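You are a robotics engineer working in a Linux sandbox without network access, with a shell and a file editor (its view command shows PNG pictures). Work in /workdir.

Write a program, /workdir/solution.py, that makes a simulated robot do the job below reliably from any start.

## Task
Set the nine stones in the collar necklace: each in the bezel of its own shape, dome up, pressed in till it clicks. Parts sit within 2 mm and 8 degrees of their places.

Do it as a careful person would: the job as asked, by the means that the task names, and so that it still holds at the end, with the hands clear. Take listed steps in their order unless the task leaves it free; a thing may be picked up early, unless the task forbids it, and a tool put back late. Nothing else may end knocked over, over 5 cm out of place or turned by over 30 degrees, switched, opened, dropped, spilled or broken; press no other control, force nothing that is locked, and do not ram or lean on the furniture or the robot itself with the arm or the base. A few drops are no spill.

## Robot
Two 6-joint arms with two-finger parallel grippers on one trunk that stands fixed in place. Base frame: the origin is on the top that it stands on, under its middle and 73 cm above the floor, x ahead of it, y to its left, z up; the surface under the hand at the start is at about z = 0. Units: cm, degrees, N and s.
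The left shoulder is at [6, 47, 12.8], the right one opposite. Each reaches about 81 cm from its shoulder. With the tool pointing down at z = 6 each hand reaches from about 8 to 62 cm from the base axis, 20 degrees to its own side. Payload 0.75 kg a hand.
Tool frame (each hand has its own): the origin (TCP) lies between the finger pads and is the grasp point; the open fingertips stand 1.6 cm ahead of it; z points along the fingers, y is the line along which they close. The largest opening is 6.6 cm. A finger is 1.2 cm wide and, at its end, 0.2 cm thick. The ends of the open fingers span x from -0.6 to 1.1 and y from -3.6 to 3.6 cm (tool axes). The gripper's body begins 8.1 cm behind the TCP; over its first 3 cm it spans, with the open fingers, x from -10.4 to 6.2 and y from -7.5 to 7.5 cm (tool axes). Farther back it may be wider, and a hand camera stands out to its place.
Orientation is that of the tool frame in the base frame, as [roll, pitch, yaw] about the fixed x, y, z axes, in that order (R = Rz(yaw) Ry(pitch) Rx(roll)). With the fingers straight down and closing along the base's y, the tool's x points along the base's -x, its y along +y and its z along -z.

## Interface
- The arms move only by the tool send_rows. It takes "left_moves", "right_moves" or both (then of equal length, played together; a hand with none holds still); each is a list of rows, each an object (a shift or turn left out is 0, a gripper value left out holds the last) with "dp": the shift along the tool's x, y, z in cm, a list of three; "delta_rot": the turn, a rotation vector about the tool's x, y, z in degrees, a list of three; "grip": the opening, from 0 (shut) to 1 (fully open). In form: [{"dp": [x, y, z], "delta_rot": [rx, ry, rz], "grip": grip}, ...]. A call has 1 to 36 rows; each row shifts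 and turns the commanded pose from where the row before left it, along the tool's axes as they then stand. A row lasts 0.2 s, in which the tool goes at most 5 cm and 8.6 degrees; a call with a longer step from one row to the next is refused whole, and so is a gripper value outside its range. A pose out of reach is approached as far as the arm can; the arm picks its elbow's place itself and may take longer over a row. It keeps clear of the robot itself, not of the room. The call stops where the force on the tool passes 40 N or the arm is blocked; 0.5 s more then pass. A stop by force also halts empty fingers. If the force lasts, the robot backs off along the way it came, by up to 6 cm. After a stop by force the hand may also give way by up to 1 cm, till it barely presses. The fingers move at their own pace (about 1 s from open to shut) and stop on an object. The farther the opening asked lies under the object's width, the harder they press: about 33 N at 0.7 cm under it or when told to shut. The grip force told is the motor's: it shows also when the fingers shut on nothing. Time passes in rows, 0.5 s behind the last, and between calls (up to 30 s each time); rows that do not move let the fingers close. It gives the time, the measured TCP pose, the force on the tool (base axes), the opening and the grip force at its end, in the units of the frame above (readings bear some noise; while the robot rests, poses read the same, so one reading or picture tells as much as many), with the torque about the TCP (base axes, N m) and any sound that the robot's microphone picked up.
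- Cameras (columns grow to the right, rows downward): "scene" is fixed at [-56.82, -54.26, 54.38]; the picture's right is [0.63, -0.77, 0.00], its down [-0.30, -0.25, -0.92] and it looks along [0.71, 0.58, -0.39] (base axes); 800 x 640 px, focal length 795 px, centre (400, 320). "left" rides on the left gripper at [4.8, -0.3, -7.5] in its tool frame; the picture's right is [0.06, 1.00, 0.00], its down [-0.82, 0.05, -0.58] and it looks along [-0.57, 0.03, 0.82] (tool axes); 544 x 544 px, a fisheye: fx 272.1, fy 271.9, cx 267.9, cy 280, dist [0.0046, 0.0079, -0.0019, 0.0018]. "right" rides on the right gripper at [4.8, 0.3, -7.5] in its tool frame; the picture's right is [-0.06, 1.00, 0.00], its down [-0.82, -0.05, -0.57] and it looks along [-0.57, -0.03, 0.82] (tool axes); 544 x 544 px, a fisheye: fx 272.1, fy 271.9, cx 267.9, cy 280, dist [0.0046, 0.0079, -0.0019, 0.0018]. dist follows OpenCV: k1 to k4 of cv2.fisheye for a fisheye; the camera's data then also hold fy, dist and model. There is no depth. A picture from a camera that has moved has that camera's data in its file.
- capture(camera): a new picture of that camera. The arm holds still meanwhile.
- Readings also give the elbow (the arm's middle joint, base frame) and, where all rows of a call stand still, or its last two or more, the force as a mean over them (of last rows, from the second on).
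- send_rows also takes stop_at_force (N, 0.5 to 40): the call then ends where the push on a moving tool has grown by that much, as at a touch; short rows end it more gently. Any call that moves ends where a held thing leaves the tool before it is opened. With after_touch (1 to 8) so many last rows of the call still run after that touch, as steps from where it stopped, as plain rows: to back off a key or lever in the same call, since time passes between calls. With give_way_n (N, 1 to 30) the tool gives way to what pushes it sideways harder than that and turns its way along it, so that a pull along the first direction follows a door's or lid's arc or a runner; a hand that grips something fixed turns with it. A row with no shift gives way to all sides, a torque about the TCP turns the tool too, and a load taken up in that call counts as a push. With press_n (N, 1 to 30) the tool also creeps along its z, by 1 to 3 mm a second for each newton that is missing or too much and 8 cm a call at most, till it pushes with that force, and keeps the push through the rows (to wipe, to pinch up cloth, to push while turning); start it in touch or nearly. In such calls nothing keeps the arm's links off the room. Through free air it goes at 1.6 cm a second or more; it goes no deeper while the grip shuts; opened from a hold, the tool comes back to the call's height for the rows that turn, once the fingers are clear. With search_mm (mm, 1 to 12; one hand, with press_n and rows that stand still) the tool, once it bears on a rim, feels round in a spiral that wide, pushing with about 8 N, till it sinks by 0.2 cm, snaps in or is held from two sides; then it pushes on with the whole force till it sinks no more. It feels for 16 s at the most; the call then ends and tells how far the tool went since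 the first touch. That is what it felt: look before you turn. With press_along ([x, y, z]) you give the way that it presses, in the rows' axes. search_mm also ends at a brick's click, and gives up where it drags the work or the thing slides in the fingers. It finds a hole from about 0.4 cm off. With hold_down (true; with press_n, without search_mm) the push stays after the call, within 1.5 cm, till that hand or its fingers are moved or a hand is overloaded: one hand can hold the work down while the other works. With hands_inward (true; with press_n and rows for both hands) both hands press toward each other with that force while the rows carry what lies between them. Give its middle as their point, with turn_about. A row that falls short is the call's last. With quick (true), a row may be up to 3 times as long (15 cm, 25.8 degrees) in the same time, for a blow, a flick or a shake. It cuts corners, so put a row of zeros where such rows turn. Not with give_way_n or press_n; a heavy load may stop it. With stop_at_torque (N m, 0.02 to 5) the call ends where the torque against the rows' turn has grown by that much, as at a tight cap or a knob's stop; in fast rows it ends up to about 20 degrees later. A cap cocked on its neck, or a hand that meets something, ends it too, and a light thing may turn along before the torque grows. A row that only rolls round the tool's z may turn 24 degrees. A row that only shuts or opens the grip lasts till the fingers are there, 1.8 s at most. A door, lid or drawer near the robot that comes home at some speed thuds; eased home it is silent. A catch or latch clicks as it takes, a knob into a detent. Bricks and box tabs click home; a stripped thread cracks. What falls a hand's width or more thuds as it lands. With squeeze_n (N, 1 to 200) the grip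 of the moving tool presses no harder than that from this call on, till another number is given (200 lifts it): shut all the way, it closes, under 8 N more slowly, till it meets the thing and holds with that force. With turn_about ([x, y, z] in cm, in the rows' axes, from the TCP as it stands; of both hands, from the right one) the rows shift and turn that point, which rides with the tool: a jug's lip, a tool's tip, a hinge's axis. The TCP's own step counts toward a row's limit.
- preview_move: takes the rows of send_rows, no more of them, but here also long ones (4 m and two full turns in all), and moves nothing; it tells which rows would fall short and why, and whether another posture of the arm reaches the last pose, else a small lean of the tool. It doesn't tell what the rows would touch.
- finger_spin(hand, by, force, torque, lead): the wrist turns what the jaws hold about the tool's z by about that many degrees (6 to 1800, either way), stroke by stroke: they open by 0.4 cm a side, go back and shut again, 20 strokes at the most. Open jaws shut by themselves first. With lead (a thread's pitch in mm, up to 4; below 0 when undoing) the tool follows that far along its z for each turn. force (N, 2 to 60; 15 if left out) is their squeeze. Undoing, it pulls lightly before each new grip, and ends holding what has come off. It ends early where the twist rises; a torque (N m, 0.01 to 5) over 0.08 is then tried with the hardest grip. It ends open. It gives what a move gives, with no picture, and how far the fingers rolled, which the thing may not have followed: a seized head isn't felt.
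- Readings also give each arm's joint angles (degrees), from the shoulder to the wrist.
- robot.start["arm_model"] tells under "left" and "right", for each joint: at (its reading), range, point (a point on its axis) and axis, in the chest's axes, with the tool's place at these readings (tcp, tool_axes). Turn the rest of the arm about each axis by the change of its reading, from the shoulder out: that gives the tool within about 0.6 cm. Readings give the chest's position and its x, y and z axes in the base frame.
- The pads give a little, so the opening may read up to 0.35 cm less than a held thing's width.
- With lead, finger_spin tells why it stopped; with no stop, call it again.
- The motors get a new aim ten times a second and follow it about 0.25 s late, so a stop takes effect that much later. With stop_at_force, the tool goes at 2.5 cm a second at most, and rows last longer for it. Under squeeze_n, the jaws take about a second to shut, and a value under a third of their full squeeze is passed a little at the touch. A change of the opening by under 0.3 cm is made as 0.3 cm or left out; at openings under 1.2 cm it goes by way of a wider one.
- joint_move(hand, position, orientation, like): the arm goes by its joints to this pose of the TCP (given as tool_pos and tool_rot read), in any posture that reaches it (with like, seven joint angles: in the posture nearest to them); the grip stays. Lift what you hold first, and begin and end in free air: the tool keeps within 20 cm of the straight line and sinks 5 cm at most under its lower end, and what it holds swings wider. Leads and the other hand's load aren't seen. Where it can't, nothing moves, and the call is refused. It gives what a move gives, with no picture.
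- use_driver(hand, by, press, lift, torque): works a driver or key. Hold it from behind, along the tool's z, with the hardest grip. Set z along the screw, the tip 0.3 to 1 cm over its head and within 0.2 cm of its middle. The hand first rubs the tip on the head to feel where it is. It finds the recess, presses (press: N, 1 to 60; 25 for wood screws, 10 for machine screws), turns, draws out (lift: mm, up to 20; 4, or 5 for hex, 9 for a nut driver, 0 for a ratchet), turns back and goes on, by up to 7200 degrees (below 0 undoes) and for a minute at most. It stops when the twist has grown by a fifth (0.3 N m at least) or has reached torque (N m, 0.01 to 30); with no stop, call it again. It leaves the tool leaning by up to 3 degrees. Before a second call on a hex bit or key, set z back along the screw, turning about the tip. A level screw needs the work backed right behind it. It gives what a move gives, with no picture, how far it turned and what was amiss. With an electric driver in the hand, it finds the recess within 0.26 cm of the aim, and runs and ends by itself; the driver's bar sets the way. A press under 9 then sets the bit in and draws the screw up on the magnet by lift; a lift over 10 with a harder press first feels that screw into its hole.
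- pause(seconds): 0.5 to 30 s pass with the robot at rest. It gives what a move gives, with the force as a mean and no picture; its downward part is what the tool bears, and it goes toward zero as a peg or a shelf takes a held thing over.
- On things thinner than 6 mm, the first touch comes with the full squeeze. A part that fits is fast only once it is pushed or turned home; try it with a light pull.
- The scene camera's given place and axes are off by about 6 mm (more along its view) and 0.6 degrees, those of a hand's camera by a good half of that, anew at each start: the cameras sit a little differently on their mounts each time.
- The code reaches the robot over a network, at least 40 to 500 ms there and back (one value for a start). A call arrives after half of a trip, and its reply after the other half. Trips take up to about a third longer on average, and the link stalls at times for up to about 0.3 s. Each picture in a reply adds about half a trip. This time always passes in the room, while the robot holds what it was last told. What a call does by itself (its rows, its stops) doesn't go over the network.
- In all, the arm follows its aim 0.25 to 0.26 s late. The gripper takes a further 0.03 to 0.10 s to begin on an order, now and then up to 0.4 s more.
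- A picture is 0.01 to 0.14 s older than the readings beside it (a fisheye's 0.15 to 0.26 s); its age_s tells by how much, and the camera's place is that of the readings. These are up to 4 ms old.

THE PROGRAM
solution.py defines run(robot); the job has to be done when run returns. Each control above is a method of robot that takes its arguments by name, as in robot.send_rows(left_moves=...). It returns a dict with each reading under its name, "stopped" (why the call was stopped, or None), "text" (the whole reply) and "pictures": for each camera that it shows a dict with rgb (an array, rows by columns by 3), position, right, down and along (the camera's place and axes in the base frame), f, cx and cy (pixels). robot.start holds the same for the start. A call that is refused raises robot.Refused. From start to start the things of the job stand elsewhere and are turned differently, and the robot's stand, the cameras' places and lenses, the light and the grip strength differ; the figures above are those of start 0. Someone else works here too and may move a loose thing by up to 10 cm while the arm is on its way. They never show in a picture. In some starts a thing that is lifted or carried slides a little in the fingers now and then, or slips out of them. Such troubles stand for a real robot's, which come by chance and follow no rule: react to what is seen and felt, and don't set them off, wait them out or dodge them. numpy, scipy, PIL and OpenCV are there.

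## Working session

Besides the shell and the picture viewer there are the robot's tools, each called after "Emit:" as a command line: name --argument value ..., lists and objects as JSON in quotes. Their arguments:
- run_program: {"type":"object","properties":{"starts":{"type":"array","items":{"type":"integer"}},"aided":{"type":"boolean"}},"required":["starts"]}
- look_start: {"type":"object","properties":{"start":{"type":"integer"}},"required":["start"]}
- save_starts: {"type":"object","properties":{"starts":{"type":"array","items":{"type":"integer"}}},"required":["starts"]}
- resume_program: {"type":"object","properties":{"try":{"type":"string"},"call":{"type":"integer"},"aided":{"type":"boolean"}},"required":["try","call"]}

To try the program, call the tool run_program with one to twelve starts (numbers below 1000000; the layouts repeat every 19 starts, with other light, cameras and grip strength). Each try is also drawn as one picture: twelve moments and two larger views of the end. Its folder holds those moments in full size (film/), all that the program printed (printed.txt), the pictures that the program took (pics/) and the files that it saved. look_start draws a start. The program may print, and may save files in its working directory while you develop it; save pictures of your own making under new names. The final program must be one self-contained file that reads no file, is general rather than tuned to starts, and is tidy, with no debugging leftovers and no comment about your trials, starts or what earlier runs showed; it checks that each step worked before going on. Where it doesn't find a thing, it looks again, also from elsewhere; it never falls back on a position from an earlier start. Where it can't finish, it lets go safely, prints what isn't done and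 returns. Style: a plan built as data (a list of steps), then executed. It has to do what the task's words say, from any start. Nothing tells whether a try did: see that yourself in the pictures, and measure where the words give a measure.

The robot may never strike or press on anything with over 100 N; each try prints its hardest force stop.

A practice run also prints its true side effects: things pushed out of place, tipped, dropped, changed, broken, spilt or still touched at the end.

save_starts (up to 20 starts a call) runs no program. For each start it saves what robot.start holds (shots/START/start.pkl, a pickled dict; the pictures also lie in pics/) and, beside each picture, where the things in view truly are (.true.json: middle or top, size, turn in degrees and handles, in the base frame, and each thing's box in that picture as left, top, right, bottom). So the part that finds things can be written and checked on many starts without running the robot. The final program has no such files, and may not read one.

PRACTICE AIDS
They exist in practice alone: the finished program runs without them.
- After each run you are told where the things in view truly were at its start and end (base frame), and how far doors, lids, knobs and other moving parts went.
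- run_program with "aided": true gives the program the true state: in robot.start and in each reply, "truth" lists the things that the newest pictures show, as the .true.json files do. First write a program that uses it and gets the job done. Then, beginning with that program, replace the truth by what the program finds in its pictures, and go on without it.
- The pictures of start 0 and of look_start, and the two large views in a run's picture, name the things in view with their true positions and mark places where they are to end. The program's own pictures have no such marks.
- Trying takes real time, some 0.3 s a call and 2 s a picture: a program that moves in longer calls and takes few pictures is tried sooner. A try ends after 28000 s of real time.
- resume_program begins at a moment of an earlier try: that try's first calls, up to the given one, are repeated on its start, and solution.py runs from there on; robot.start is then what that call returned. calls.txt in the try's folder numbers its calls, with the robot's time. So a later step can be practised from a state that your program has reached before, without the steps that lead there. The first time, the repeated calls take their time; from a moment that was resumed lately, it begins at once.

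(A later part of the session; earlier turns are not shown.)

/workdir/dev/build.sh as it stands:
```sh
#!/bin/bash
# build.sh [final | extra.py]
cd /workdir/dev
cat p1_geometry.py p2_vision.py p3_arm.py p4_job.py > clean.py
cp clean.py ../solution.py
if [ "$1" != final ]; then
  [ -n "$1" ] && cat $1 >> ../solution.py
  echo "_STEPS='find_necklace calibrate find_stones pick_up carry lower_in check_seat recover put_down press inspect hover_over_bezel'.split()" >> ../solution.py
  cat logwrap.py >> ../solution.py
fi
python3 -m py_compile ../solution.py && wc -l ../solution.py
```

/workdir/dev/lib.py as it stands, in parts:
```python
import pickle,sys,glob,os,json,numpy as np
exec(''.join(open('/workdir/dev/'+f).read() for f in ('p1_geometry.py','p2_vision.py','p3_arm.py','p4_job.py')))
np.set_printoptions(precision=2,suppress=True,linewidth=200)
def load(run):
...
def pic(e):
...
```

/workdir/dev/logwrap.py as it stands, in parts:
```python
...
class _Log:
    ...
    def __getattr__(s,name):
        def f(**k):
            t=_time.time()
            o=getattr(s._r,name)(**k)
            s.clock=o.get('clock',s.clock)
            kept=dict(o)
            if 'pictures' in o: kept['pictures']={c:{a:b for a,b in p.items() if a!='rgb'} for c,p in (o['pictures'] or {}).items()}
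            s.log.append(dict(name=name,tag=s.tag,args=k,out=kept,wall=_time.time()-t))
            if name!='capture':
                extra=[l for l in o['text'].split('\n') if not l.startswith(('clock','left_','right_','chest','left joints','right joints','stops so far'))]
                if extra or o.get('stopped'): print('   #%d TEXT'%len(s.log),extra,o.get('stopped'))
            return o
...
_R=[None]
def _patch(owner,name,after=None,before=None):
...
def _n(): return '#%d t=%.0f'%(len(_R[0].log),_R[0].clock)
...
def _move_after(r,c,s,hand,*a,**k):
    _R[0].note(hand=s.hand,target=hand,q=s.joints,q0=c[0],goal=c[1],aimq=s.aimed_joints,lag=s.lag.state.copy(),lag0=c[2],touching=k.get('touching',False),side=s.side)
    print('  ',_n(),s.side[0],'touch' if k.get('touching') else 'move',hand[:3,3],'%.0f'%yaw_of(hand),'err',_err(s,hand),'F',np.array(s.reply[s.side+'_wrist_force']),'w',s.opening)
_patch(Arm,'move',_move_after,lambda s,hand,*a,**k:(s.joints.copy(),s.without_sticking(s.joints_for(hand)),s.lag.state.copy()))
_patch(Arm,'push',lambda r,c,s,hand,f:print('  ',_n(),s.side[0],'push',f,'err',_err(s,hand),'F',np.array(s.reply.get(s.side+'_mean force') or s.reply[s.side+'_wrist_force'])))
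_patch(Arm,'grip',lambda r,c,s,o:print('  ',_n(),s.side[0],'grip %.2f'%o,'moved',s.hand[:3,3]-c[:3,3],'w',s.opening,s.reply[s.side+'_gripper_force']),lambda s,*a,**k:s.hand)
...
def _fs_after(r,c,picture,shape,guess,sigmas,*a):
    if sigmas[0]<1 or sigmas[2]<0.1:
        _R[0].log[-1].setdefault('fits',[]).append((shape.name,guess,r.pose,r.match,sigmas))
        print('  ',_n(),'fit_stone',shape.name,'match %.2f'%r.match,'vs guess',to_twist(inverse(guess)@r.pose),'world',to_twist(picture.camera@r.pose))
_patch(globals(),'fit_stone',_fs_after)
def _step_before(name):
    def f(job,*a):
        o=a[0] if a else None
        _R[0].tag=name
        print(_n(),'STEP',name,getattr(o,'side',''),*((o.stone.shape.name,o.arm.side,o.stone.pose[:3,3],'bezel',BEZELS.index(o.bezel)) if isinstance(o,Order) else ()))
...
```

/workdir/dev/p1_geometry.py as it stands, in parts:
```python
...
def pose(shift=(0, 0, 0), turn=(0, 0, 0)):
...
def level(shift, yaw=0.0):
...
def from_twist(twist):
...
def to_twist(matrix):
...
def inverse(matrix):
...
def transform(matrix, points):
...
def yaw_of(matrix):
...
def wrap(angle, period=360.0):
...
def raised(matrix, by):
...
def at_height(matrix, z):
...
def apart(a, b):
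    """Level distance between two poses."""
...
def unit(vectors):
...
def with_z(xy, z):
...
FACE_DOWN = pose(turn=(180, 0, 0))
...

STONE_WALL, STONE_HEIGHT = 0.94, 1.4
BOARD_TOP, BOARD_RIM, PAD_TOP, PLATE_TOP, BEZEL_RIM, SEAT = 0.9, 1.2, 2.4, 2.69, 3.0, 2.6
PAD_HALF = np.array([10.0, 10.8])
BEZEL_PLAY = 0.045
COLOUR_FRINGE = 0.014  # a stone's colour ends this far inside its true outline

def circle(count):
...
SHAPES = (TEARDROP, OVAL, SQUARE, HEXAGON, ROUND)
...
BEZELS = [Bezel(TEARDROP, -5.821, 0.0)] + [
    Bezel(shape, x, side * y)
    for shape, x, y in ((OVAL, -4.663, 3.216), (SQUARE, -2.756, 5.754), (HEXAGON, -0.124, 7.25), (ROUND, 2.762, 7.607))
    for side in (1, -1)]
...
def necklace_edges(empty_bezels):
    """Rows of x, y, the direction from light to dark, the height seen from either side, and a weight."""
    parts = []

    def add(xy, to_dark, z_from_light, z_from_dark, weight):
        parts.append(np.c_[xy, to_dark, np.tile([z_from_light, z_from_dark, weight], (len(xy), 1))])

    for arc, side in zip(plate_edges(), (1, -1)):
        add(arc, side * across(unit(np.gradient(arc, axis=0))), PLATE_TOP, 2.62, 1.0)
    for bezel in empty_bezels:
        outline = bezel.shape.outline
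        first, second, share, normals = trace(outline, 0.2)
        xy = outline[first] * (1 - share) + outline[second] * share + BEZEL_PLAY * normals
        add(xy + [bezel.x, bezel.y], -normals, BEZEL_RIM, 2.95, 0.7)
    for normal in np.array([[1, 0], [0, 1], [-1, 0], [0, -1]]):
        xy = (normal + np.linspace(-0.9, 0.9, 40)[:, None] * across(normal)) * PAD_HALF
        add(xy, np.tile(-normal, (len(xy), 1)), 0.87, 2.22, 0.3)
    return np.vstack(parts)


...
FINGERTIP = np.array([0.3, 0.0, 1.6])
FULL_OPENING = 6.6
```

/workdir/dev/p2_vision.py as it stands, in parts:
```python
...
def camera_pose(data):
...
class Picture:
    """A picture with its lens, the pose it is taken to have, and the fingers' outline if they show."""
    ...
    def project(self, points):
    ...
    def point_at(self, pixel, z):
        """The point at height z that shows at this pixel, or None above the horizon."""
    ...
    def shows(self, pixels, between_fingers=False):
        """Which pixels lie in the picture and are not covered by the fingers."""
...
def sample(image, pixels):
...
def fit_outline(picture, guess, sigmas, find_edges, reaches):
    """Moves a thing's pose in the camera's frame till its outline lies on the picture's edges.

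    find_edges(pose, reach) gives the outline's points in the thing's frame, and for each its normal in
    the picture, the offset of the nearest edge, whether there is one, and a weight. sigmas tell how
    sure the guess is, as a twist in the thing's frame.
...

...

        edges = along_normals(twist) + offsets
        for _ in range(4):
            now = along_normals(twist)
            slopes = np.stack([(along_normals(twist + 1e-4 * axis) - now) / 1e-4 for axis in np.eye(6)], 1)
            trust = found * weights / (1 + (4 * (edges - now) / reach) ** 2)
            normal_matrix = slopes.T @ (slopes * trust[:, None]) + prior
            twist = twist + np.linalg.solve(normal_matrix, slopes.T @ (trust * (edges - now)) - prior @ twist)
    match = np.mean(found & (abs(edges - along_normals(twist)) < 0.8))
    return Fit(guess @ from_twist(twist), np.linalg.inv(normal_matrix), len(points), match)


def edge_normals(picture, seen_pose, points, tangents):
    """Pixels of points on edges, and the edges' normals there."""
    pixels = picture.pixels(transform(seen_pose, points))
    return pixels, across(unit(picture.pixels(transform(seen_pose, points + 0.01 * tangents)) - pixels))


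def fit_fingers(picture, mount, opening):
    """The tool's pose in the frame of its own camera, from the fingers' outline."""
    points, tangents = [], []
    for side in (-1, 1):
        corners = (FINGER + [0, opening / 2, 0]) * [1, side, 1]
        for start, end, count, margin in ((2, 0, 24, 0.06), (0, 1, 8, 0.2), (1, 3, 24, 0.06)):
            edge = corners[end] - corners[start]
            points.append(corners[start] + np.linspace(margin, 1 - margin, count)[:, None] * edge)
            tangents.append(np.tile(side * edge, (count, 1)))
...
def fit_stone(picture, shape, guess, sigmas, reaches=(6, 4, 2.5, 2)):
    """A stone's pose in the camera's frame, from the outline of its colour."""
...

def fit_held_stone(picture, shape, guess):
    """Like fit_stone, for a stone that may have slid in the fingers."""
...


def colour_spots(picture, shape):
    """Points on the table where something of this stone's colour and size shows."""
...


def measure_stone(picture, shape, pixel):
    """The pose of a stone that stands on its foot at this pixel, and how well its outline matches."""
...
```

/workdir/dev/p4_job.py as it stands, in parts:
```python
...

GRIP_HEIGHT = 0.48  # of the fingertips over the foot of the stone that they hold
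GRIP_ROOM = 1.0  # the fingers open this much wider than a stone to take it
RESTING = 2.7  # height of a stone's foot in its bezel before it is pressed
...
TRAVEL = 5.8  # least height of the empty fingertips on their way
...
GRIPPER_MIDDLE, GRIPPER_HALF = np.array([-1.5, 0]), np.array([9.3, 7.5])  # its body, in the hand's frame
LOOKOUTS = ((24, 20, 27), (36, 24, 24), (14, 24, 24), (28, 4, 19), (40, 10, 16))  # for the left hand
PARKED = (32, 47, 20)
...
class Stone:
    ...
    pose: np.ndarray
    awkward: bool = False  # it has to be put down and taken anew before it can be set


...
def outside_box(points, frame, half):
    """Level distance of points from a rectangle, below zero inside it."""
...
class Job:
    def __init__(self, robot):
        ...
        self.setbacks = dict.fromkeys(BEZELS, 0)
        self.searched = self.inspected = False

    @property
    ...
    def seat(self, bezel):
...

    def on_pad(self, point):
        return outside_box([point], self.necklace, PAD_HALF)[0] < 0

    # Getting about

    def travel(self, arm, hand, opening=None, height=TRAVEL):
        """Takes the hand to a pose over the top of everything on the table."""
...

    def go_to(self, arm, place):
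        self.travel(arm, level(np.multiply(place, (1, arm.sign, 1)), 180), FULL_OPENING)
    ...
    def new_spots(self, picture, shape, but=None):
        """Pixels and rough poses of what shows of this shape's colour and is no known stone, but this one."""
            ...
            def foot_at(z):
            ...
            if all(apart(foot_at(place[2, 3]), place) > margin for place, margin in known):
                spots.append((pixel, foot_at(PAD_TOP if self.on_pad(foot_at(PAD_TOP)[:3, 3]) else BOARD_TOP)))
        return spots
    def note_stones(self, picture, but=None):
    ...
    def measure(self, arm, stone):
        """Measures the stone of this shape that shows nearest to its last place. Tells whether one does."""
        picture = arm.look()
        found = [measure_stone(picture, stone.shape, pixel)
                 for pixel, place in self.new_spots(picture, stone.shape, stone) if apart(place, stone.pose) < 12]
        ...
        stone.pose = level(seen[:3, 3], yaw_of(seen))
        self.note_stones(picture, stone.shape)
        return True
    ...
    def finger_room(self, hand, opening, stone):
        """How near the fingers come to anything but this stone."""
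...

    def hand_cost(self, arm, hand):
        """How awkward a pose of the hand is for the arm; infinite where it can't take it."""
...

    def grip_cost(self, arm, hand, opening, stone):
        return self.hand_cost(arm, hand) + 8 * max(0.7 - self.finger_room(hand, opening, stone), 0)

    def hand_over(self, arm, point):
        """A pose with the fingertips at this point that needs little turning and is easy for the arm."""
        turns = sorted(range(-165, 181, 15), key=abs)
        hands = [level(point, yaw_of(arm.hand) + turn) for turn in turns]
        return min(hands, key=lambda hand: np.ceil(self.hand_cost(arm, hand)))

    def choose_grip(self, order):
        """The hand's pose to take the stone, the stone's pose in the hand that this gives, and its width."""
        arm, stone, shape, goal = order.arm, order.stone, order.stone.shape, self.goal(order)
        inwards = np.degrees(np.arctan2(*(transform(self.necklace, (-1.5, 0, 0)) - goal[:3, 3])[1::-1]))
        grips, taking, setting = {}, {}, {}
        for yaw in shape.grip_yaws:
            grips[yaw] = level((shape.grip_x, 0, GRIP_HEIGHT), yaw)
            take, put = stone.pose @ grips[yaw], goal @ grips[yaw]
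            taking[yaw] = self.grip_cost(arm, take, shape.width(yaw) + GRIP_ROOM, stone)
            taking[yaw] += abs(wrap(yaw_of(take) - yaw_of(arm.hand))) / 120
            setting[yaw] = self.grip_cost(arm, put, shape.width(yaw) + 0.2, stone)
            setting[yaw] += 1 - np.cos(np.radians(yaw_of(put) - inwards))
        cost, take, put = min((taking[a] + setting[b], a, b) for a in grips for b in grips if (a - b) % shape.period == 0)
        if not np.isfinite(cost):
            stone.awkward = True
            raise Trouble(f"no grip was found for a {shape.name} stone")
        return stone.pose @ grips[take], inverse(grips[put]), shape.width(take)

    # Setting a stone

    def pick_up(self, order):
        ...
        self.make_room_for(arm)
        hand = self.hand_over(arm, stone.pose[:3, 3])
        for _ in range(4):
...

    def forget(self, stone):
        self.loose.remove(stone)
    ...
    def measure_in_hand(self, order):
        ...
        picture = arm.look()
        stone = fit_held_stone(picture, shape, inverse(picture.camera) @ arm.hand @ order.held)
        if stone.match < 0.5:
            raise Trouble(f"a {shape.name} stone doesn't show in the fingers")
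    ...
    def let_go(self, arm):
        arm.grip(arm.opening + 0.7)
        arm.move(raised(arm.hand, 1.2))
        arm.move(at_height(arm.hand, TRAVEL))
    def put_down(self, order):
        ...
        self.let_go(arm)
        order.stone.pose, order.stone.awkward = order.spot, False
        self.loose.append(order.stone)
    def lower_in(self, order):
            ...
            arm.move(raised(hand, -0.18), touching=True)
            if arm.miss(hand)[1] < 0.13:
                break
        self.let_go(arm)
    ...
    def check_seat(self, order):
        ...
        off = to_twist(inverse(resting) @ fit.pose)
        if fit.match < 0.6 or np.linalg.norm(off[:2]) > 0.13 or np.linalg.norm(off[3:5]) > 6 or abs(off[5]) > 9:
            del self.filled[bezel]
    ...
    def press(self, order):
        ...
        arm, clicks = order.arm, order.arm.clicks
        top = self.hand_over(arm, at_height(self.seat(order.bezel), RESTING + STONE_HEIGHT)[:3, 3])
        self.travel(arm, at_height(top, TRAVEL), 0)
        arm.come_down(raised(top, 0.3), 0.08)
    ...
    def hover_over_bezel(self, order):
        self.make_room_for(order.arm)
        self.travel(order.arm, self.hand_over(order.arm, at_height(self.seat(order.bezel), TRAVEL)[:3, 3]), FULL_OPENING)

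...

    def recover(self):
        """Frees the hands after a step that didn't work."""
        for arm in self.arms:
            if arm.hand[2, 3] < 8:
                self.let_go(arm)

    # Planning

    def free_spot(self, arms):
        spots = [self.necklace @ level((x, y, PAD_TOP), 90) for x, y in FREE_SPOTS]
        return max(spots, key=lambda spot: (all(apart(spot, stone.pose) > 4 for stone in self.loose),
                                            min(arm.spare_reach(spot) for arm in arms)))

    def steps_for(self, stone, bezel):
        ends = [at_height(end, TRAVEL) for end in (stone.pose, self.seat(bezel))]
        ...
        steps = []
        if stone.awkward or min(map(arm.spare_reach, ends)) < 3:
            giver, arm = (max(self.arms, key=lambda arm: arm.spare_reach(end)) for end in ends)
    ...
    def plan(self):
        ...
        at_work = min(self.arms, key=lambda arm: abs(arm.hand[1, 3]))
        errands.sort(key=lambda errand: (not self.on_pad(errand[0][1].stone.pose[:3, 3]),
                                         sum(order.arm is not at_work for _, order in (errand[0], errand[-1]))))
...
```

```bash
cd /workdir/dev; python3 - <<'E'
s=open('p1_geometry.py').read()
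s=s.replace("STONE_WALL, STONE_HEIGHT = 0.94, 1.4","STONE_WALL, STONE_HEIGHT = 1.08, 1.4")
s=s.replace("0.9, 1.2, 2.4, 2.69, 3.0, 2.6","0.9, 1.2, 2.4, 2.58, 2.9, 2.6")
s=s.replace("COLOUR_FRINGE = 0.014","COLOUR_FRINGE = 0.048")
s=s.replace("PLATE_TOP, 2.62, 1.0","PLATE_TOP, 2.51, 1.0").replace("BEZEL_RIM, 2.95, 0.7","BEZEL_RIM, 2.85, 0.7").replace("0.87, 2.22, 0.3","0.77, 2.12, 0.3")
open('p1_geometry.py','w').write(s)

s=open('p2_vision.py').read()
a=s.index("def fit_held_stone"); b=s.index("def colour_spots")
s=s[:a]+s[b:]
a=s.index("def measure_stone")
s=s[:a]+'''def on_wood(picture, shape, place):
    """Whether the bare table shows round a stone."""
    pixels = picture.project(transform(place, with_z(circle(36) * (shape.radius + 1.1), 0)))
    red, green, blue = (sample(picture.rgb[..., plane], pixels[picture.shows(pixels)]) for plane in range(3))
    return np.sum((red > 1.25 * blue) & (green > 1.1 * blue)) > len(red) / 2


def measure_stone(picture, shape, pixel, support):
    """The pose of a stone that stands on its foot at this pixel and height, and how well its outline matches."""
    foot = picture.point_at(pixel, support + 0.6) - [0, 0, 0.6]
    fits = [fit_stone(picture, shape, inverse(picture.camera) @ level(foot, yaw), [1, 1, 0.04, 0.2, 0.2, 30])
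            for yaw in np.arange(0, shape.period, 30)]
    best = max(fits, key=lambda fit: fit.match)
    seen = picture.camera @ best.pose
    return level(seen[:3, 3], yaw_of(seen)), best.match


'''
open('p2_vision.py','w').write(s)
E
cat > p3_arm.py <<'E'
# ---------------------------------------------------------------------------------------------------
# Arms. The hand's frame lies between the fingertips, with x towards the camera and z up the fingers.

HAND = pose(FINGERTIP) @ FACE_DOWN  # in the tool's frame
MOVING_JOINTS = [0, 1, 3, 4, 5, 6]  # of the seven that are read
STIFFNESS = np.array([43, 265, 227, 78, 37, 10.4])  # N m for each radian that a joint is held off its aim
ELBOW_WEIGHT, HAND_WEIGHT = 5.5, 8.7
FRICTION = np.array([0.28, 0.12, 0.12, 0, 0, 0])  # how far a joint trails its aim
LOAD_FRICTION = np.array([0, 0.48, 0.48, 0, 0, 0])  # and by what share of its sag besides
STICKING = np.array([0.05, 0.05, 0.06, 0, 0, 0])  # a joint doesn't follow a smaller step
SCATTER = np.array([0.06, 0.13, 0.17, 0.1, 0.18, 0.22])  # of where a joint comes to rest
# What the readings may be off by: the six joints, the arm's stand and the hand on the wrist.
ERROR_SIGMAS = np.r_[1, 0.7, 1, 3, 3, 3, 3, 3, 1.2, 0.2, 0.2, 4, 0.15, 0.15, 0.15, 0.35, 0.35, 0.35]
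SIGHTING_SIGMAS = np.array([0.03, 0.03, 0.04, 0.15, 0.15, 0.15])
ROW_SHIFT, ROW_TURN, MOST_ROWS = 3.2, 6.5, 36
BODY_MARGIN = 0.6  # kept from where the robot itself would stop the hand
STILL = {"dp": [0, 0, 0]}


class Trouble(Exception):
    """A step did not work."""


def row(start, end):
    step = to_twist(inverse(start) @ end)
    return {"dp": step[:3].tolist(), "delta_rot": step[3:].tolist()}


class Lag:
    """Learns, with a Kalman filter for each joint, by how much more than expected its aim has to lead it:
    at all times, and along the way that it turns."""

    def __init__(self):
        self.state = np.zeros((6, 2))
        self.spread = np.zeros((6, 2, 2))
        self.doubt(0.3)

    def lead(self, way):
        return self.state[:, 0] + way * self.state[:, 1]

    def doubt(self, by):
        self.spread[:, 0, 0] += by ** 2
        self.spread[:, 1, 1] += (0.5 * by * (FRICTION > 0)) ** 2

    def learn(self, step, way, short):
        size = min(abs(step[:5]).max() + 0.2 * abs(step[5]), 50)
        self.doubt(0.025 + 0.003 * size)
        terms = np.c_[np.ones(6), way] * ((way != 0) | (FRICTION == 0))[:, None]
        gain = np.einsum("jab,jb->ja", self.spread, terms)
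        variance = np.sum(gain * terms, axis=1) + SCATTER ** 2 + (0.004 * size) ** 2
        self.state += gain * (np.clip(short, -0.6, 0.6) / variance)[:, None]
        self.spread -= np.einsum("ja,jb,j->jab", gain, gain, 1 / variance)


class Arm:
    """One arm: where its hand truly is, what its camera sees, and moves that allow for its soft joints."""

    def __init__(self, robot, side):
        self.robot, self.side = robot, side
        self.sign = 1 if side == "left" else -1
        start, model = robot.start, robot.start["arm_model"][side]
        chest = pose(start["chest position"])
        chest[:3, :3] = np.transpose(start["chest axes"])
        self.zero = np.array(model["at"])[MOVING_JOINTS]
        self.limits = np.array(model["range"])[MOVING_JOINTS]
        self.pivots = transform(chest, model["point"])[MOVING_JOINTS]
        self.axes = unit(np.array(model["axis"])[MOVING_JOINTS] @ chest[:3, :3].T)
        self.tool = chest @ pose(model["tcp"])
        self.tool[:3, :3] = Rotation.from_matrix(chest[:3, :3] @ np.transpose(model["tool_axes"])).as_matrix()
        self.clicks = 0
        self.read(start)

        self.lag = Lag()
        self.aim = None  # the commanded pose, where it is known
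        self.mount = inverse(self.reading) @ camera_pose(start["pictures"][side])
        self.finger_fits, self.sightings = [], []
        self.errors, self.centre = np.zeros(len(ERROR_SIGMAS)), np.eye(4)

    # Kinematics

    def chain(self, joints):
        """The tool's pose as it is read at these joint angles, and each joint's axis and a point on it."""
        link, axes, pivots = np.eye(4), [], []
        for axis, pivot, angle in zip(self.axes, self.pivots, joints - self.zero):
            axes.append(link[:3, :3] @ axis)
            pivots.append(transform(link, pivot))
            turn = pose(turn=axis * angle)
            turn[:3, 3] = pivot - turn[:3, :3] @ pivot
            link = link @ turn
        return link @ self.tool, np.array(axes), np.array(pivots)

    def tool_and_slopes(self, joints):
        tool, axes, pivots = self.chain(joints)
        return tool, np.c_[np.radians(np.cross(axes, tool[:3, 3] - pivots)), axes].T

    def solve(self, tool, joints):
        """The joint angles, near the given ones, at which the tool is read at this pose."""
        for _ in range(40):
            now, slopes = self.tool_and_slopes(joints)
            miss = np.r_[tool[:3, 3] - now[:3, 3], to_twist(tool @ inverse(now))[3:]]
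            step = np.linalg.solve(slopes.T @ slopes + 1e-6 * np.eye(6), slopes.T @ miss)
            joints = joints + step * 10 / max(abs(step).max(), 10)
            if abs(step).max() < 1e-4:
                break
        return joints

    def ends(self, errors):
        """What comes before and what after the chain of joints, to give the hand's true pose."""
        return self.centre @ from_twist(errors[6:12]) @ inverse(self.centre), from_twist(errors[12:]) @ HAND

    def hand_at(self, joints, errors):
        before, after = self.ends(errors)
        return before @ self.chain(joints + errors[:6])[0] @ after

    def tool_for(self, hand):
        before, after = self.ends(self.errors)
        return inverse(before) @ hand @ inverse(after)

    def joints_for(self, hand):
        joints = self.solve(self.tool_for(hand), self.joints) - self.errors[:6]
        return np.r_[joints[:5], wrap(joints[5])]

    @property
    def hand(self):
        return self.hand_at(self.joints, self.errors)

    def spare_reach(self, hand):
        """How much farther the arm could stretch with its hand at this pose."""
        shoulder, elbow, wrist = self.pivots[[1, 2, 4]]
        there = transform(self.tool_for(hand) @ inverse(self.tool), wrist)
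        return np.linalg.norm(elbow - shoulder) + np.linalg.norm(wrist - elbow) - np.linalg.norm(there - shoulder)

    def reaches(self, hand):
        if self.spare_reach(hand) < 0.6:
            return False
        joints = self.joints_for(hand)
        return bool(np.all((joints > self.limits[:, 0] + 2) & (joints < self.limits[:, 1] - 2)))

    def path(self, first, last):
        """Joint angles, a set for each row, that take the tool in a straight line from one set to another."""
        unrolled = np.r_[np.ones(5), 0]
        start, end = self.chain(first * unrolled)[0], self.chain(last * unrolled)[0]
        shift, turn, roll = end[:3, 3] - start[:3, 3], to_twist(end @ inverse(start))[3:], last[5] - first[5]
        roll_axis = self.chain(first)[1][5]
        size = max(np.linalg.norm(shift) / ROW_SHIFT, np.linalg.norm(turn + roll * roll_axis) / ROW_TURN)
        count = 2 if size < 1 else int(np.ceil(size + 2))
        paces = np.minimum(np.minimum(np.arange(count) + 1, count - np.arange(count)), 3)
        joints, path = first * unrolled, []
        for share in np.cumsum(paces) / paces.sum():
            tool = pose(turn=share * turn) @ start
            tool[:3, 3] = start[:3, 3] + share * shift
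            joints = self.solve(tool, joints)
            path.append(joints + (1 - unrolled) * (first[5] + share * roll))
        return path

    def without_sticking(self, goal):
        """Nearly the same place, reached with no joint making a step that it wouldn't follow."""
        slopes = self.tool_and_slopes(goal)[1] * np.array([1, 1, 0.5, 0.03, 0.03, 0.03])[:, None]
        step = wanted = goal - self.joints
        free = np.ones(6, bool)
        while np.any(small := free & (abs(step) < STICKING)):
            free[np.argmax(small)] = False
            step = np.zeros(6)
            step[free] = np.linalg.lstsq(slopes[:, free], slopes @ wanted, rcond=None)[0]
        return self.joints + step

    def aim_for(self, joints, way=0, force=0):
        """The pose to command, so that the joints, turning this way, rest at these angles and push down."""
        tool, axes, pivots = self.chain(joints)

        def give(point, weight):
            return np.degrees(np.sum(axes * np.cross(point - pivots, (0, 0, -weight)), axis=1) / 100 / STIFFNESS)

        sag = give(pivots[2], ELBOW_WEIGHT) * (np.arange(6) < 2) + give((pivots[4] + tool[:3, 3]) / 2, HAND_WEIGHT)
        lead = way * (FRICTION + LOAD_FRICTION * abs(sag)) + self.lag.lead(way)
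        return self.chain(joints - sag + lead + give(tool[:3, 3], force))[0]

    # Seeing

    @property
    def calibrated(self):
        return len(self.sightings) >= 3 and bool(self.finger_fits)

    def picture(self, data):
        return Picture(data, self.hand @ inverse(HAND) @ self.mount, self.mount, self.opening)

    def look(self):
        return self.picture(self.robot.capture(camera=self.side)["pictures"][self.side])

    def measure_mount(self, data):
        """Works out, from a picture of the open fingers, where the camera sits on the hand."""
        fit = fit_fingers(self.picture(data), self.mount, self.opening)
        if fit.match > 0.5:
            self.finger_fits.append(fit)
            self.mount[:3, 3] = np.average([inverse(fit.pose)[:3, 3] for fit in self.finger_fits], axis=0,
                                           weights=[fit.match ** 12 for fit in self.finger_fits])

    def calibrate(self, necklace, fit):
        """Adds a sighting of the necklace, and works out the readings' errors anew from all of them."""
        if not self.sightings:
            self.centre = necklace
        whiten = inverse(np.linalg.cholesky(fit.spread + np.diag(SIGHTING_SIGMAS ** 2)))
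        self.sightings.append((self.joints, necklace, inverse(fit.pose), whiten))

        def misses(errors):
            rows = [errors / ERROR_SIGMAS]
            for joints, where, camera, weights in self.sightings:
                expected = inverse(self.hand_at(joints, errors) @ inverse(HAND) @ self.mount) @ where
                rows.append(weights @ to_twist(camera @ expected))
            return np.concatenate(rows)

        self.errors = optimize.least_squares(misses, self.errors, loss="soft_l1", f_scale=2, ftol=1e-5).x

    # Moving

    def read(self, reply):
        self.reading = pose(reply[f"{self.side}_tool_pos"])
        self.reading[:3, :3] = Rotation.from_euler("xyz", reply[f"{self.side}_tool_rot"], degrees=True).as_matrix()
        self.joints = self.solve(self.reading, np.array(reply[f"{self.side}_joint angles"])[MOVING_JOINTS])
        self.opening = reply[f"{self.side}_width"]
        self.clicks += any(line.startswith("heard") and ("snap" in line or "click" in line)
                           for line in reply.get("text", "").splitlines())

    def send(self, rows):
        for first in range(0, len(rows), MOST_ROWS):
            reply = self.robot.send_rows(**{f"{self.side}_moves": rows[first:first + MOST_ROWS]})
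            self.read(reply)
            if reply["stopped"] or "out of reach" in reply["text"]:
                self.aim = None
                raise Trouble(f"the {self.side} arm didn't finish its move ({reply['stopped'] or 'out of reach'})")

    def know_aim(self):
        """Rows count from the commanded pose, which isn't read: where it isn't known, it is set anew."""
        if self.aim is None:
            aim = self.aim_for(self.joints)
            angles = Rotation.from_matrix(aim[:3, :3]).as_euler("xyz", degrees=True)
            try:
                self.read(self.robot.joint_move(hand=self.side, position=aim[:3, 3].tolist(), orientation=angles.tolist(),
                                                like=np.insert(self.joints, 2, 0).tolist()))
                self.aim = aim
            except self.robot.Refused:
                self.aim = self.reading

    def rows_to(self, aim, least=1):
        start, whole = self.aim, to_twist(inverse(self.aim) @ aim)
        count = max(int(max(np.linalg.norm(whole[:3]) / 4.8, np.linalg.norm(whole[3:]) / 8.4)) + 1, least)
        aims = [start @ from_twist(whole * step / count) for step in range(count + 1)]
        self.aim = aim
        return list(map(row, aims, aims[1:]))

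    def clears_body(self, hands):
        """Whether the hand can go through these poses, and a little nearer to the robot, without meeting it."""
        if not all(map(self.reaches, hands)):
            return False
        self.know_aim()
        corners = [self.joints] + [self.joints_for(hand) for hand in hands]
        aims = [self.aim]
        for joints in (j for leg in zip(corners, corners[1:]) for j in self.path(*leg)[::-4][::-1]):
            aim = self.aim_for(joints)
            to_body = min((self.pivots[0, :2] - aim[:2, 3], -aim[:2, 3]), key=np.linalg.norm)
            aims.append(pose(np.r_[BODY_MARGIN * unit(to_body), 0]) @ aim)
        reply = self.robot.preview_move(**{f"{self.side}_moves": list(map(row, aims, aims[1:]))[:MOST_ROWS]})
        return "fall short" not in reply["text"]

    def move(self, hand, opening=None, touching=False):
        """Moves the hand to a true pose, and learns from where it comes to rest unless it may touch there."""
        if not self.reaches(hand):
            raise Trouble(f"the {self.side} arm doesn't reach {hand[:3, 3].round(1)}")
        self.know_aim()
        start, goal = self.joints, self.without_sticking(self.joints_for(hand))
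        rows, way, last = [], np.zeros(6), start
        for joints in self.path(start, goal):
            moved = abs(joints - last) > 0.9 * STICKING
            way, last = np.where(moved, np.sign(joints - last), way), np.where(moved, joints, last)
            rows += self.rows_to(self.aim_for(joints, way))
        if opening is not None:
            rows[0]["grip"] = min(opening / FULL_OPENING, 1)
        self.send(rows + [STILL] * 2)
        if not touching:
            self.lag.learn(goal - start, way, goal - self.joints)

    def miss(self, hand):
        """How far the hand is from a pose, sideways or in height."""
        return max(apart(self.hand, hand), abs(self.hand[2, 3] - hand[2, 3]) / 1.5)

    def come_down(self, hand, within):
        """Reaches a pose exactly: from above, so that no joint has to turn back, and anew if it is missed."""
        for _ in range(4):
            self.move(raised(hand, 0.6))
            self.move(hand)
            if self.miss(hand) < within:
                return
        if self.miss(hand) > 3 * within:
            raise Trouble(f"the {self.side} hand didn't get to {hand[:3, 3].round(1)}")

    def push(self, hand, force):
        """Aims so far beyond a pose that the soft joints, held there, push straight down with this force."""
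        goal = self.joints_for(hand)
        way = np.sign(self.joints_for(raised(hand, -1)) - goal) * (LOAD_FRICTION > 0) * (force > 0)
        self.know_aim()
        self.send(self.rows_to(self.aim_for(goal, way, force), 4) + [STILL] * 2)

    def grip(self, opening):
        self.send([{"grip": min(opening / FULL_OPENING, 1)}])


E
python3 - <<'E'
s=open('/workdir/dev/p4_job.py').read()
def sub(a,b,new):
    global s
    i=s.index(a); j=s.index(b,i); s=s[:i]+new+s[j:]
s=s.replace("GRIP_HEIGHT = 0.48","GRIP_HEIGHT = 0.4")
sub("POSTS =","LOOKOUTS =","LEANS = (0, 15, -15, 28, -28)  # of the hand about its closing line, to get past the robot's body\n")
s=s.replace("    awkward: bool = False  # it has to be put down and taken anew before it can be set\n","")
s=s.replace("        self.searched = self.inspected = False\n","        self.in_hand = None  # the order whose stone is being carried\n        self.searched = self.inspected = False\n")
sub("    def on_pad","    # Getting about",'''    def support_at(self, point):
        """The height of the foot of a stone at this point, if it isn't on the bare table."""
        if outside_box([point], self.necklace, PAD_HALF)[0] > 0:
            return BOARD_TOP
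        on_plate = any(apart(self.seat(bezel), pose(point)) < 2.6 for bezel in BEZELS)
        return RESTING + 0.05 if on_plate else PAD_TOP

''')
sub("    def travel","    def go_to",'''    def way_to(self, arm, hand, height=TRAVEL):
        """Poses that take the hand over all that is on the table, and past the robot's body; or None."""
        if apart(arm.hand, hand) < 1.5 and abs(wrap(yaw_of(arm.hand) - yaw_of(hand))) < 20:
            return [hand] if arm.clears_body([hand]) else None
        for over in (height, height + 4, height + 9):
            way = [at_height(end, over) for end in (arm.hand, hand) if end[2, 3] < over - 0.5] + [hand]
            if arm.clears_body(way):
                return way
        return None

    def travel(self, arm, hand, opening=None, height=TRAVEL):
        way = self.way_to(arm, hand, height)
        if way is None:
            raise Trouble(f"the {arm.side} hand has no way to {hand[:3, 3].round(1)}")
        for corner in way:
            arm.move(corner, opening if apart(corner, hand) < 1e-6 else None)

    def hand_over(self, arm, point):
        """An upright pose of the hand over a point, as low as it travels and with little turning."""
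        for height in (TRAVEL, TRAVEL + 3, TRAVEL + 7):
            hands = [level((*point[:2], height), yaw_of(arm.hand) + turn) for turn in sorted(range(-165, 181, 15), key=abs)]
            for hand in sorted(filter(arm.reaches, hands), key=lambda hand: abs(arm.joints_for(hand)[5]) > 160):
                if self.way_to(arm, hand):
                    return hand
        raise Trouble(f"the {arm.side} hand can't get over {np.round(point[:2], 1)}")

''')
s=s.replace("spots.append((pixel, foot_at(PAD_TOP if self.on_pad(foot_at(PAD_TOP)[:3, 3]) else BOARD_TOP)))",
'''place = foot_at(self.support_at(foot_at(PAD_TOP)[:3, 3]))
                spots.append((pixel, foot_at(0) if place[2, 3] < 1 and on_wood(picture, shape, place) else place))''')
sub("        found = [measure_stone(","        self.note_stones(picture, stone.shape)",'''        found = [measure_stone(picture, stone.shape, pixel, place[2, 3])
                 for pixel, place in self.new_spots(picture, stone.shape, stone) if apart(place, stone.pose) < 12]
        found = [seen for seen, match in found if match > 0.6]
        if not found:
            return False
        stone.pose = min(found, key=lambda seen: apart(seen, stone.pose))
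''')
sub("    def hand_cost","    # Setting a stone",'''    def grip_cost(self, arm, hand, opening, stone):
        """How awkward a grip is; infinite where the arm can't take it."""
        if not arm.reaches(at_height(hand, TRAVEL)):
            return np.inf
        return max(abs(arm.joints_for(hand)[5]) - 155, 0) / 5 + 8 * max(0.7 - self.finger_room(hand, opening, stone), 0)

    def choose_grip(self, order):
        """The hand's pose to take the stone, the stone's pose in the hand that this gives, and its width."""
        arm, stone, shape, goal = order.arm, order.stone, order.stone.shape, self.goal(order)
        inwards = np.degrees(np.arctan2(*(transform(self.necklace, (-1.5, 0, 0)) - goal[:3, 3])[1::-1]))
        for lean in LEANS:
            grips, taking, setting = {}, {}, {}
            for yaw in shape.grip_yaws:
                height = GRIP_HEIGHT + 0.4 * np.sin(np.radians(abs(lean)))
                grips[yaw] = level((shape.grip_x, 0, height), yaw) @ pose(turn=(0, lean, 0))
                take, put = stone.pose @ grips[yaw], goal @ grips[yaw]
                taking[yaw] = self.grip_cost(arm, take, shape.width(yaw) + GRIP_ROOM, stone)
                taking[yaw] += abs(wrap(yaw_of(take) - yaw_of(arm.hand))) / 120
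                setting[yaw] = self.grip_cost(arm, put, shape.width(yaw) + 0.2, stone)
                setting[yaw] += 1 - np.cos(np.radians(yaw_of(put) - inwards))
            choices = [min((taking[a] + setting[b], a, b) for b in grips if (a - b) % shape.period == 0) for a in grips]
            for cost, take, put in sorted(choices):
                if np.isfinite(cost) and self.way_to(arm, stone.pose @ grips[take]):
                    return stone.pose @ grips[take], inverse(grips[put]), shape.width(take)
        raise Trouble(f"no grip was found for a {shape.name} stone")

''')
sub("        hand = self.hand_over(arm, stone.pose","    def forget",'''        for _ in range(4):
            self.travel(arm, self.hand_over(arm, stone.pose[:3, 3]), FULL_OPENING)
            if not self.measure(arm, stone):
                self.forget(stone)
                raise Trouble(f"a {stone.shape.name} stone isn't where it was")
            if apart(stone.pose, arm.hand) < 3:
                break
        hand, held, width = self.choose_grip(order)
        over = raised(hand, STONE_HEIGHT - GRIP_HEIGHT + 0.35)
        self.travel(arm, at_height(hand, max(over[2, 3] + 1.2, 4.8)), width + GRIP_ROOM, 4.8)
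        arm.move(over)
        if arm.miss(over) > 0.18:
            arm.come_down(over, 0.18)
        arm.move(hand)
        if arm.miss(hand) > 0.13:
            arm.come_down(hand, 0.1)
        arm.grip(0)
        self.forget(stone)
        if not -0.45 < arm.opening - width < 0.25:
            raise Trouble(f"the grip on a {stone.shape.name} stone failed")
        order.held, order.width = pose((inverse(arm.hand) @ hand)[:3, 3] * (1, 0, 1)) @ held, arm.opening
        self.in_hand = order

''')
s=s.replace("        stone = fit_held_stone(picture, shape, inverse(picture.camera) @ arm.hand @ order.held)\n",
"        guess = inverse(picture.camera) @ arm.hand @ order.held\n        stone = fit_stone(picture, shape, guess, [0.4, 0.3, 0.04, 0.7, 1, 5], (12, 8, 6, 4, 2.5, 2))\n")
s=s.replace('''        arm.grip(arm.opening + 0.7)
''','''        self.in_hand = None
        arm.grip(arm.opening + 0.7)
''')
s=s.replace("order.stone.pose, order.stone.awkward = order.spot, False","order.stone.pose = order.spot")
s=s.replace('''            if arm.miss(hand)[1] < 0.13:
''','''            if arm.hand[2, 3] < hand[2, 3] + 0.25:
''')
s=s.replace("np.linalg.norm(off[:2]) > 0.13 or np.linalg.norm(off[3:5]) > 6 or abs(off[5]) > 9","np.linalg.norm(off[:2]) > 0.2 or abs(off[5]) > 8")
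s=s.replace('''        top = self.hand_over(arm, at_height(self.seat(order.bezel), RESTING + STONE_HEIGHT)[:3, 3])
''','''        top = at_height(self.hand_over(arm, self.seat(order.bezel)[:3, 3]), RESTING + STONE_HEIGHT)
''')
s=s.replace("self.hand_over(order.arm, at_height(self.seat(order.bezel), TRAVEL)[:3, 3])","self.hand_over(order.arm, self.seat(order.bezel)[:3, 3])")
s=s.replace("if stone.awkward or min(","if min(")
s=s.replace("not self.on_pad(errand[0][1].stone.pose[:3, 3])","errand[0][1].stone.pose[2, 3] < PAD_TOP - 0.5")
sub("    def recover","    # Planning",'''    def recover(self):
        """Frees the hands after a step that didn't work. A stone that is still held is put down first."""
        order = self.in_hand
        if order and order.arm.opening > 1:
            order.spot = self.free_spot([order.arm])
            hand = at_height(self.hand_over(order.arm, order.spot[:3, 3]), PAD_TOP - order.held[2, 3])
            order.spot = hand @ order.held
            self.travel(order.arm, at_height(hand, TRAVEL))
            self.put_down(order)
        for arm in self.arms:
            if arm.hand[2, 3] < 8:
                self.let_go(arm)

''')
open('/workdir/dev/p4_job.py','w').write(s)

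s=open('/workdir/dev/logwrap.py').read()
s=s.replace("aimq=s.aimed_joints,","aimq=s.solve(s.aim,s.joints),")
s=s.replace("s.reply[","_R[0].last[").replace("s.reply.get(","_R[0].last.get(")
s=s.replace("            kept=dict(o)\n","            kept=dict(o)\n            if 'clock' in o: s.last=o\n            if name=='preview_move': kept.pop('truth',None)\n")
s=s.replace("if name!='capture':","if name=='preview_move':\n                if 'fall short' in o['text']: print('   #%d preview'%len(s.log),o['text'][:120])\n            elif name!='capture':")
s=s.replace("    if sigmas[0]<1 or sigmas[2]<0.1:\n","    if sigmas[0]<1:\n")
s=s.replace("_patch(globals(),'fit_stone',_fs_after)","""_patch(globals(),'fit_stone',_fs_after)
def _ms_after(r,c,picture,shape,*a):
    _R[0].log[-1].setdefault('fits',[]).append((shape.name,None,inverse(picture.camera)@r[0],r[1],None))
    print('  ',_n(),'measure_stone',shape.name,'match %.2f'%r[1],to_twist(r[0]))
_patch(globals(),'measure_stone',_ms_after)""")
open('/workdir/dev/logwrap.py','w').write(s)
E
./build.sh
cat > a.py <<'E'
from lib import *
import collections
cnt=collections.Counter()
for run in sys.argv[1:]:
    L=load(run); C=np.array([t for t in L['start']['truth'] if 'collar' in t['name']][0]['centre'])
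    N=[e['notes']['necklace'] for e in L['log'] if e.get('notes',{}).get('necklace') is not None][0]
    for e in L['log']:
        if e['name']=='capture' and 'camera' in e.get('notes',{}):
            P=pic(e)
            for sh in SHAPES:
                for px in colour_spots(P,sh):
                    pl=level(P.point_at(px,1.5)-[0,0,.6]); rel=transform(inverse(N),pl[:3,3])+[C[0],C[1],0]
                    ts=[t for t in e['out']['truth'] if sh.name in t['name'] and np.linalg.norm(np.array(t['centre'][:2])-rel[:2])<3 and t['centre'][2]<2]
                    if ts:
                        w=on_wood(P,sh,pl); near=apart(pl,P.camera)<8
                        cnt[(ts[0]['centre'][2],bool(w),bool(near))]+=1
                        if w!=(ts[0]['centre'][2]<1) and near: print(run,e['n'],ts[0])
print(sorted(cnt.items()))
E
python3 a.py 013_start0 013_start2 013_start8
```

```text
1328 ../solution.py
[((0.7, True, False), 3), ((0.7, True, True), 3), ((1.6, False, False), 181), ((1.6, False, True), 54)]
```

```bash
cd /workdir; ls; ls dev runs; cat dev/build.sh; wc -l dev/p*.py
```

```text
__pycache__
dev
mont.py
pics
runs
shots
solution.py
start0
summ.py
v
dev:
a.py
an1.py
an2.py
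an3.py
an4.py
an5.py
b.py
ba.py
ba0.pkl
ba1.pkl
ba2.py
build.sh
cal.py
cal2.py
calpics.pkl
clean.py
col.py
collect.py
e1.py
e2.py
e3.py
explib.py
fg.py
fing.pkl
fitlag.py
fitmesh.py
inhand.py
kin.py
lib.py
logwrap.py
mesh.pkl
mkres.py
mot.py
p1_geometry.py
p2_vision.py
p3_arm.py
p4_job.py
plot.py
st.py
stone.pkl
t1.py
t2.py
vis.py
x1.py
x2.py
x3.py
x4.py
x5.py

runs:
002_start4
003_start0
004_start0
005_start26
005_start7
006_start0
007_start0
008_start0
009_start0
010_start0
011_start0
012_start0
013_start0
013_start2
013_start8
014_start8
#!/bin/bash
# build.sh [final | extra.py]
cd /workdir/dev
cat p1_geometry.py p2_vision.py p3_arm.py p4_job.py > clean.py
cp clean.py ../solution.py
if [ "$1" != final ]; then
  [ -n "$1" ] && cat $1 >> ../solution.py
  echo "_STEPS='find_necklace calibrate find_stones pick_up carry lower_in check_seat recover put_down press inspect hover_over_bezel'.split()" >> ../solution.py
  cat logwrap.py >> ../solution.py
fi
python3 -m py_compile ../solution.py && wc -l ../solution.py
  218 dev/p1_geometry.py
  273 dev/p2_vision.py
  306 dev/p3_arm.py
  450 dev/p4_job.py
   13 dev/plot.py
 1260 total
```

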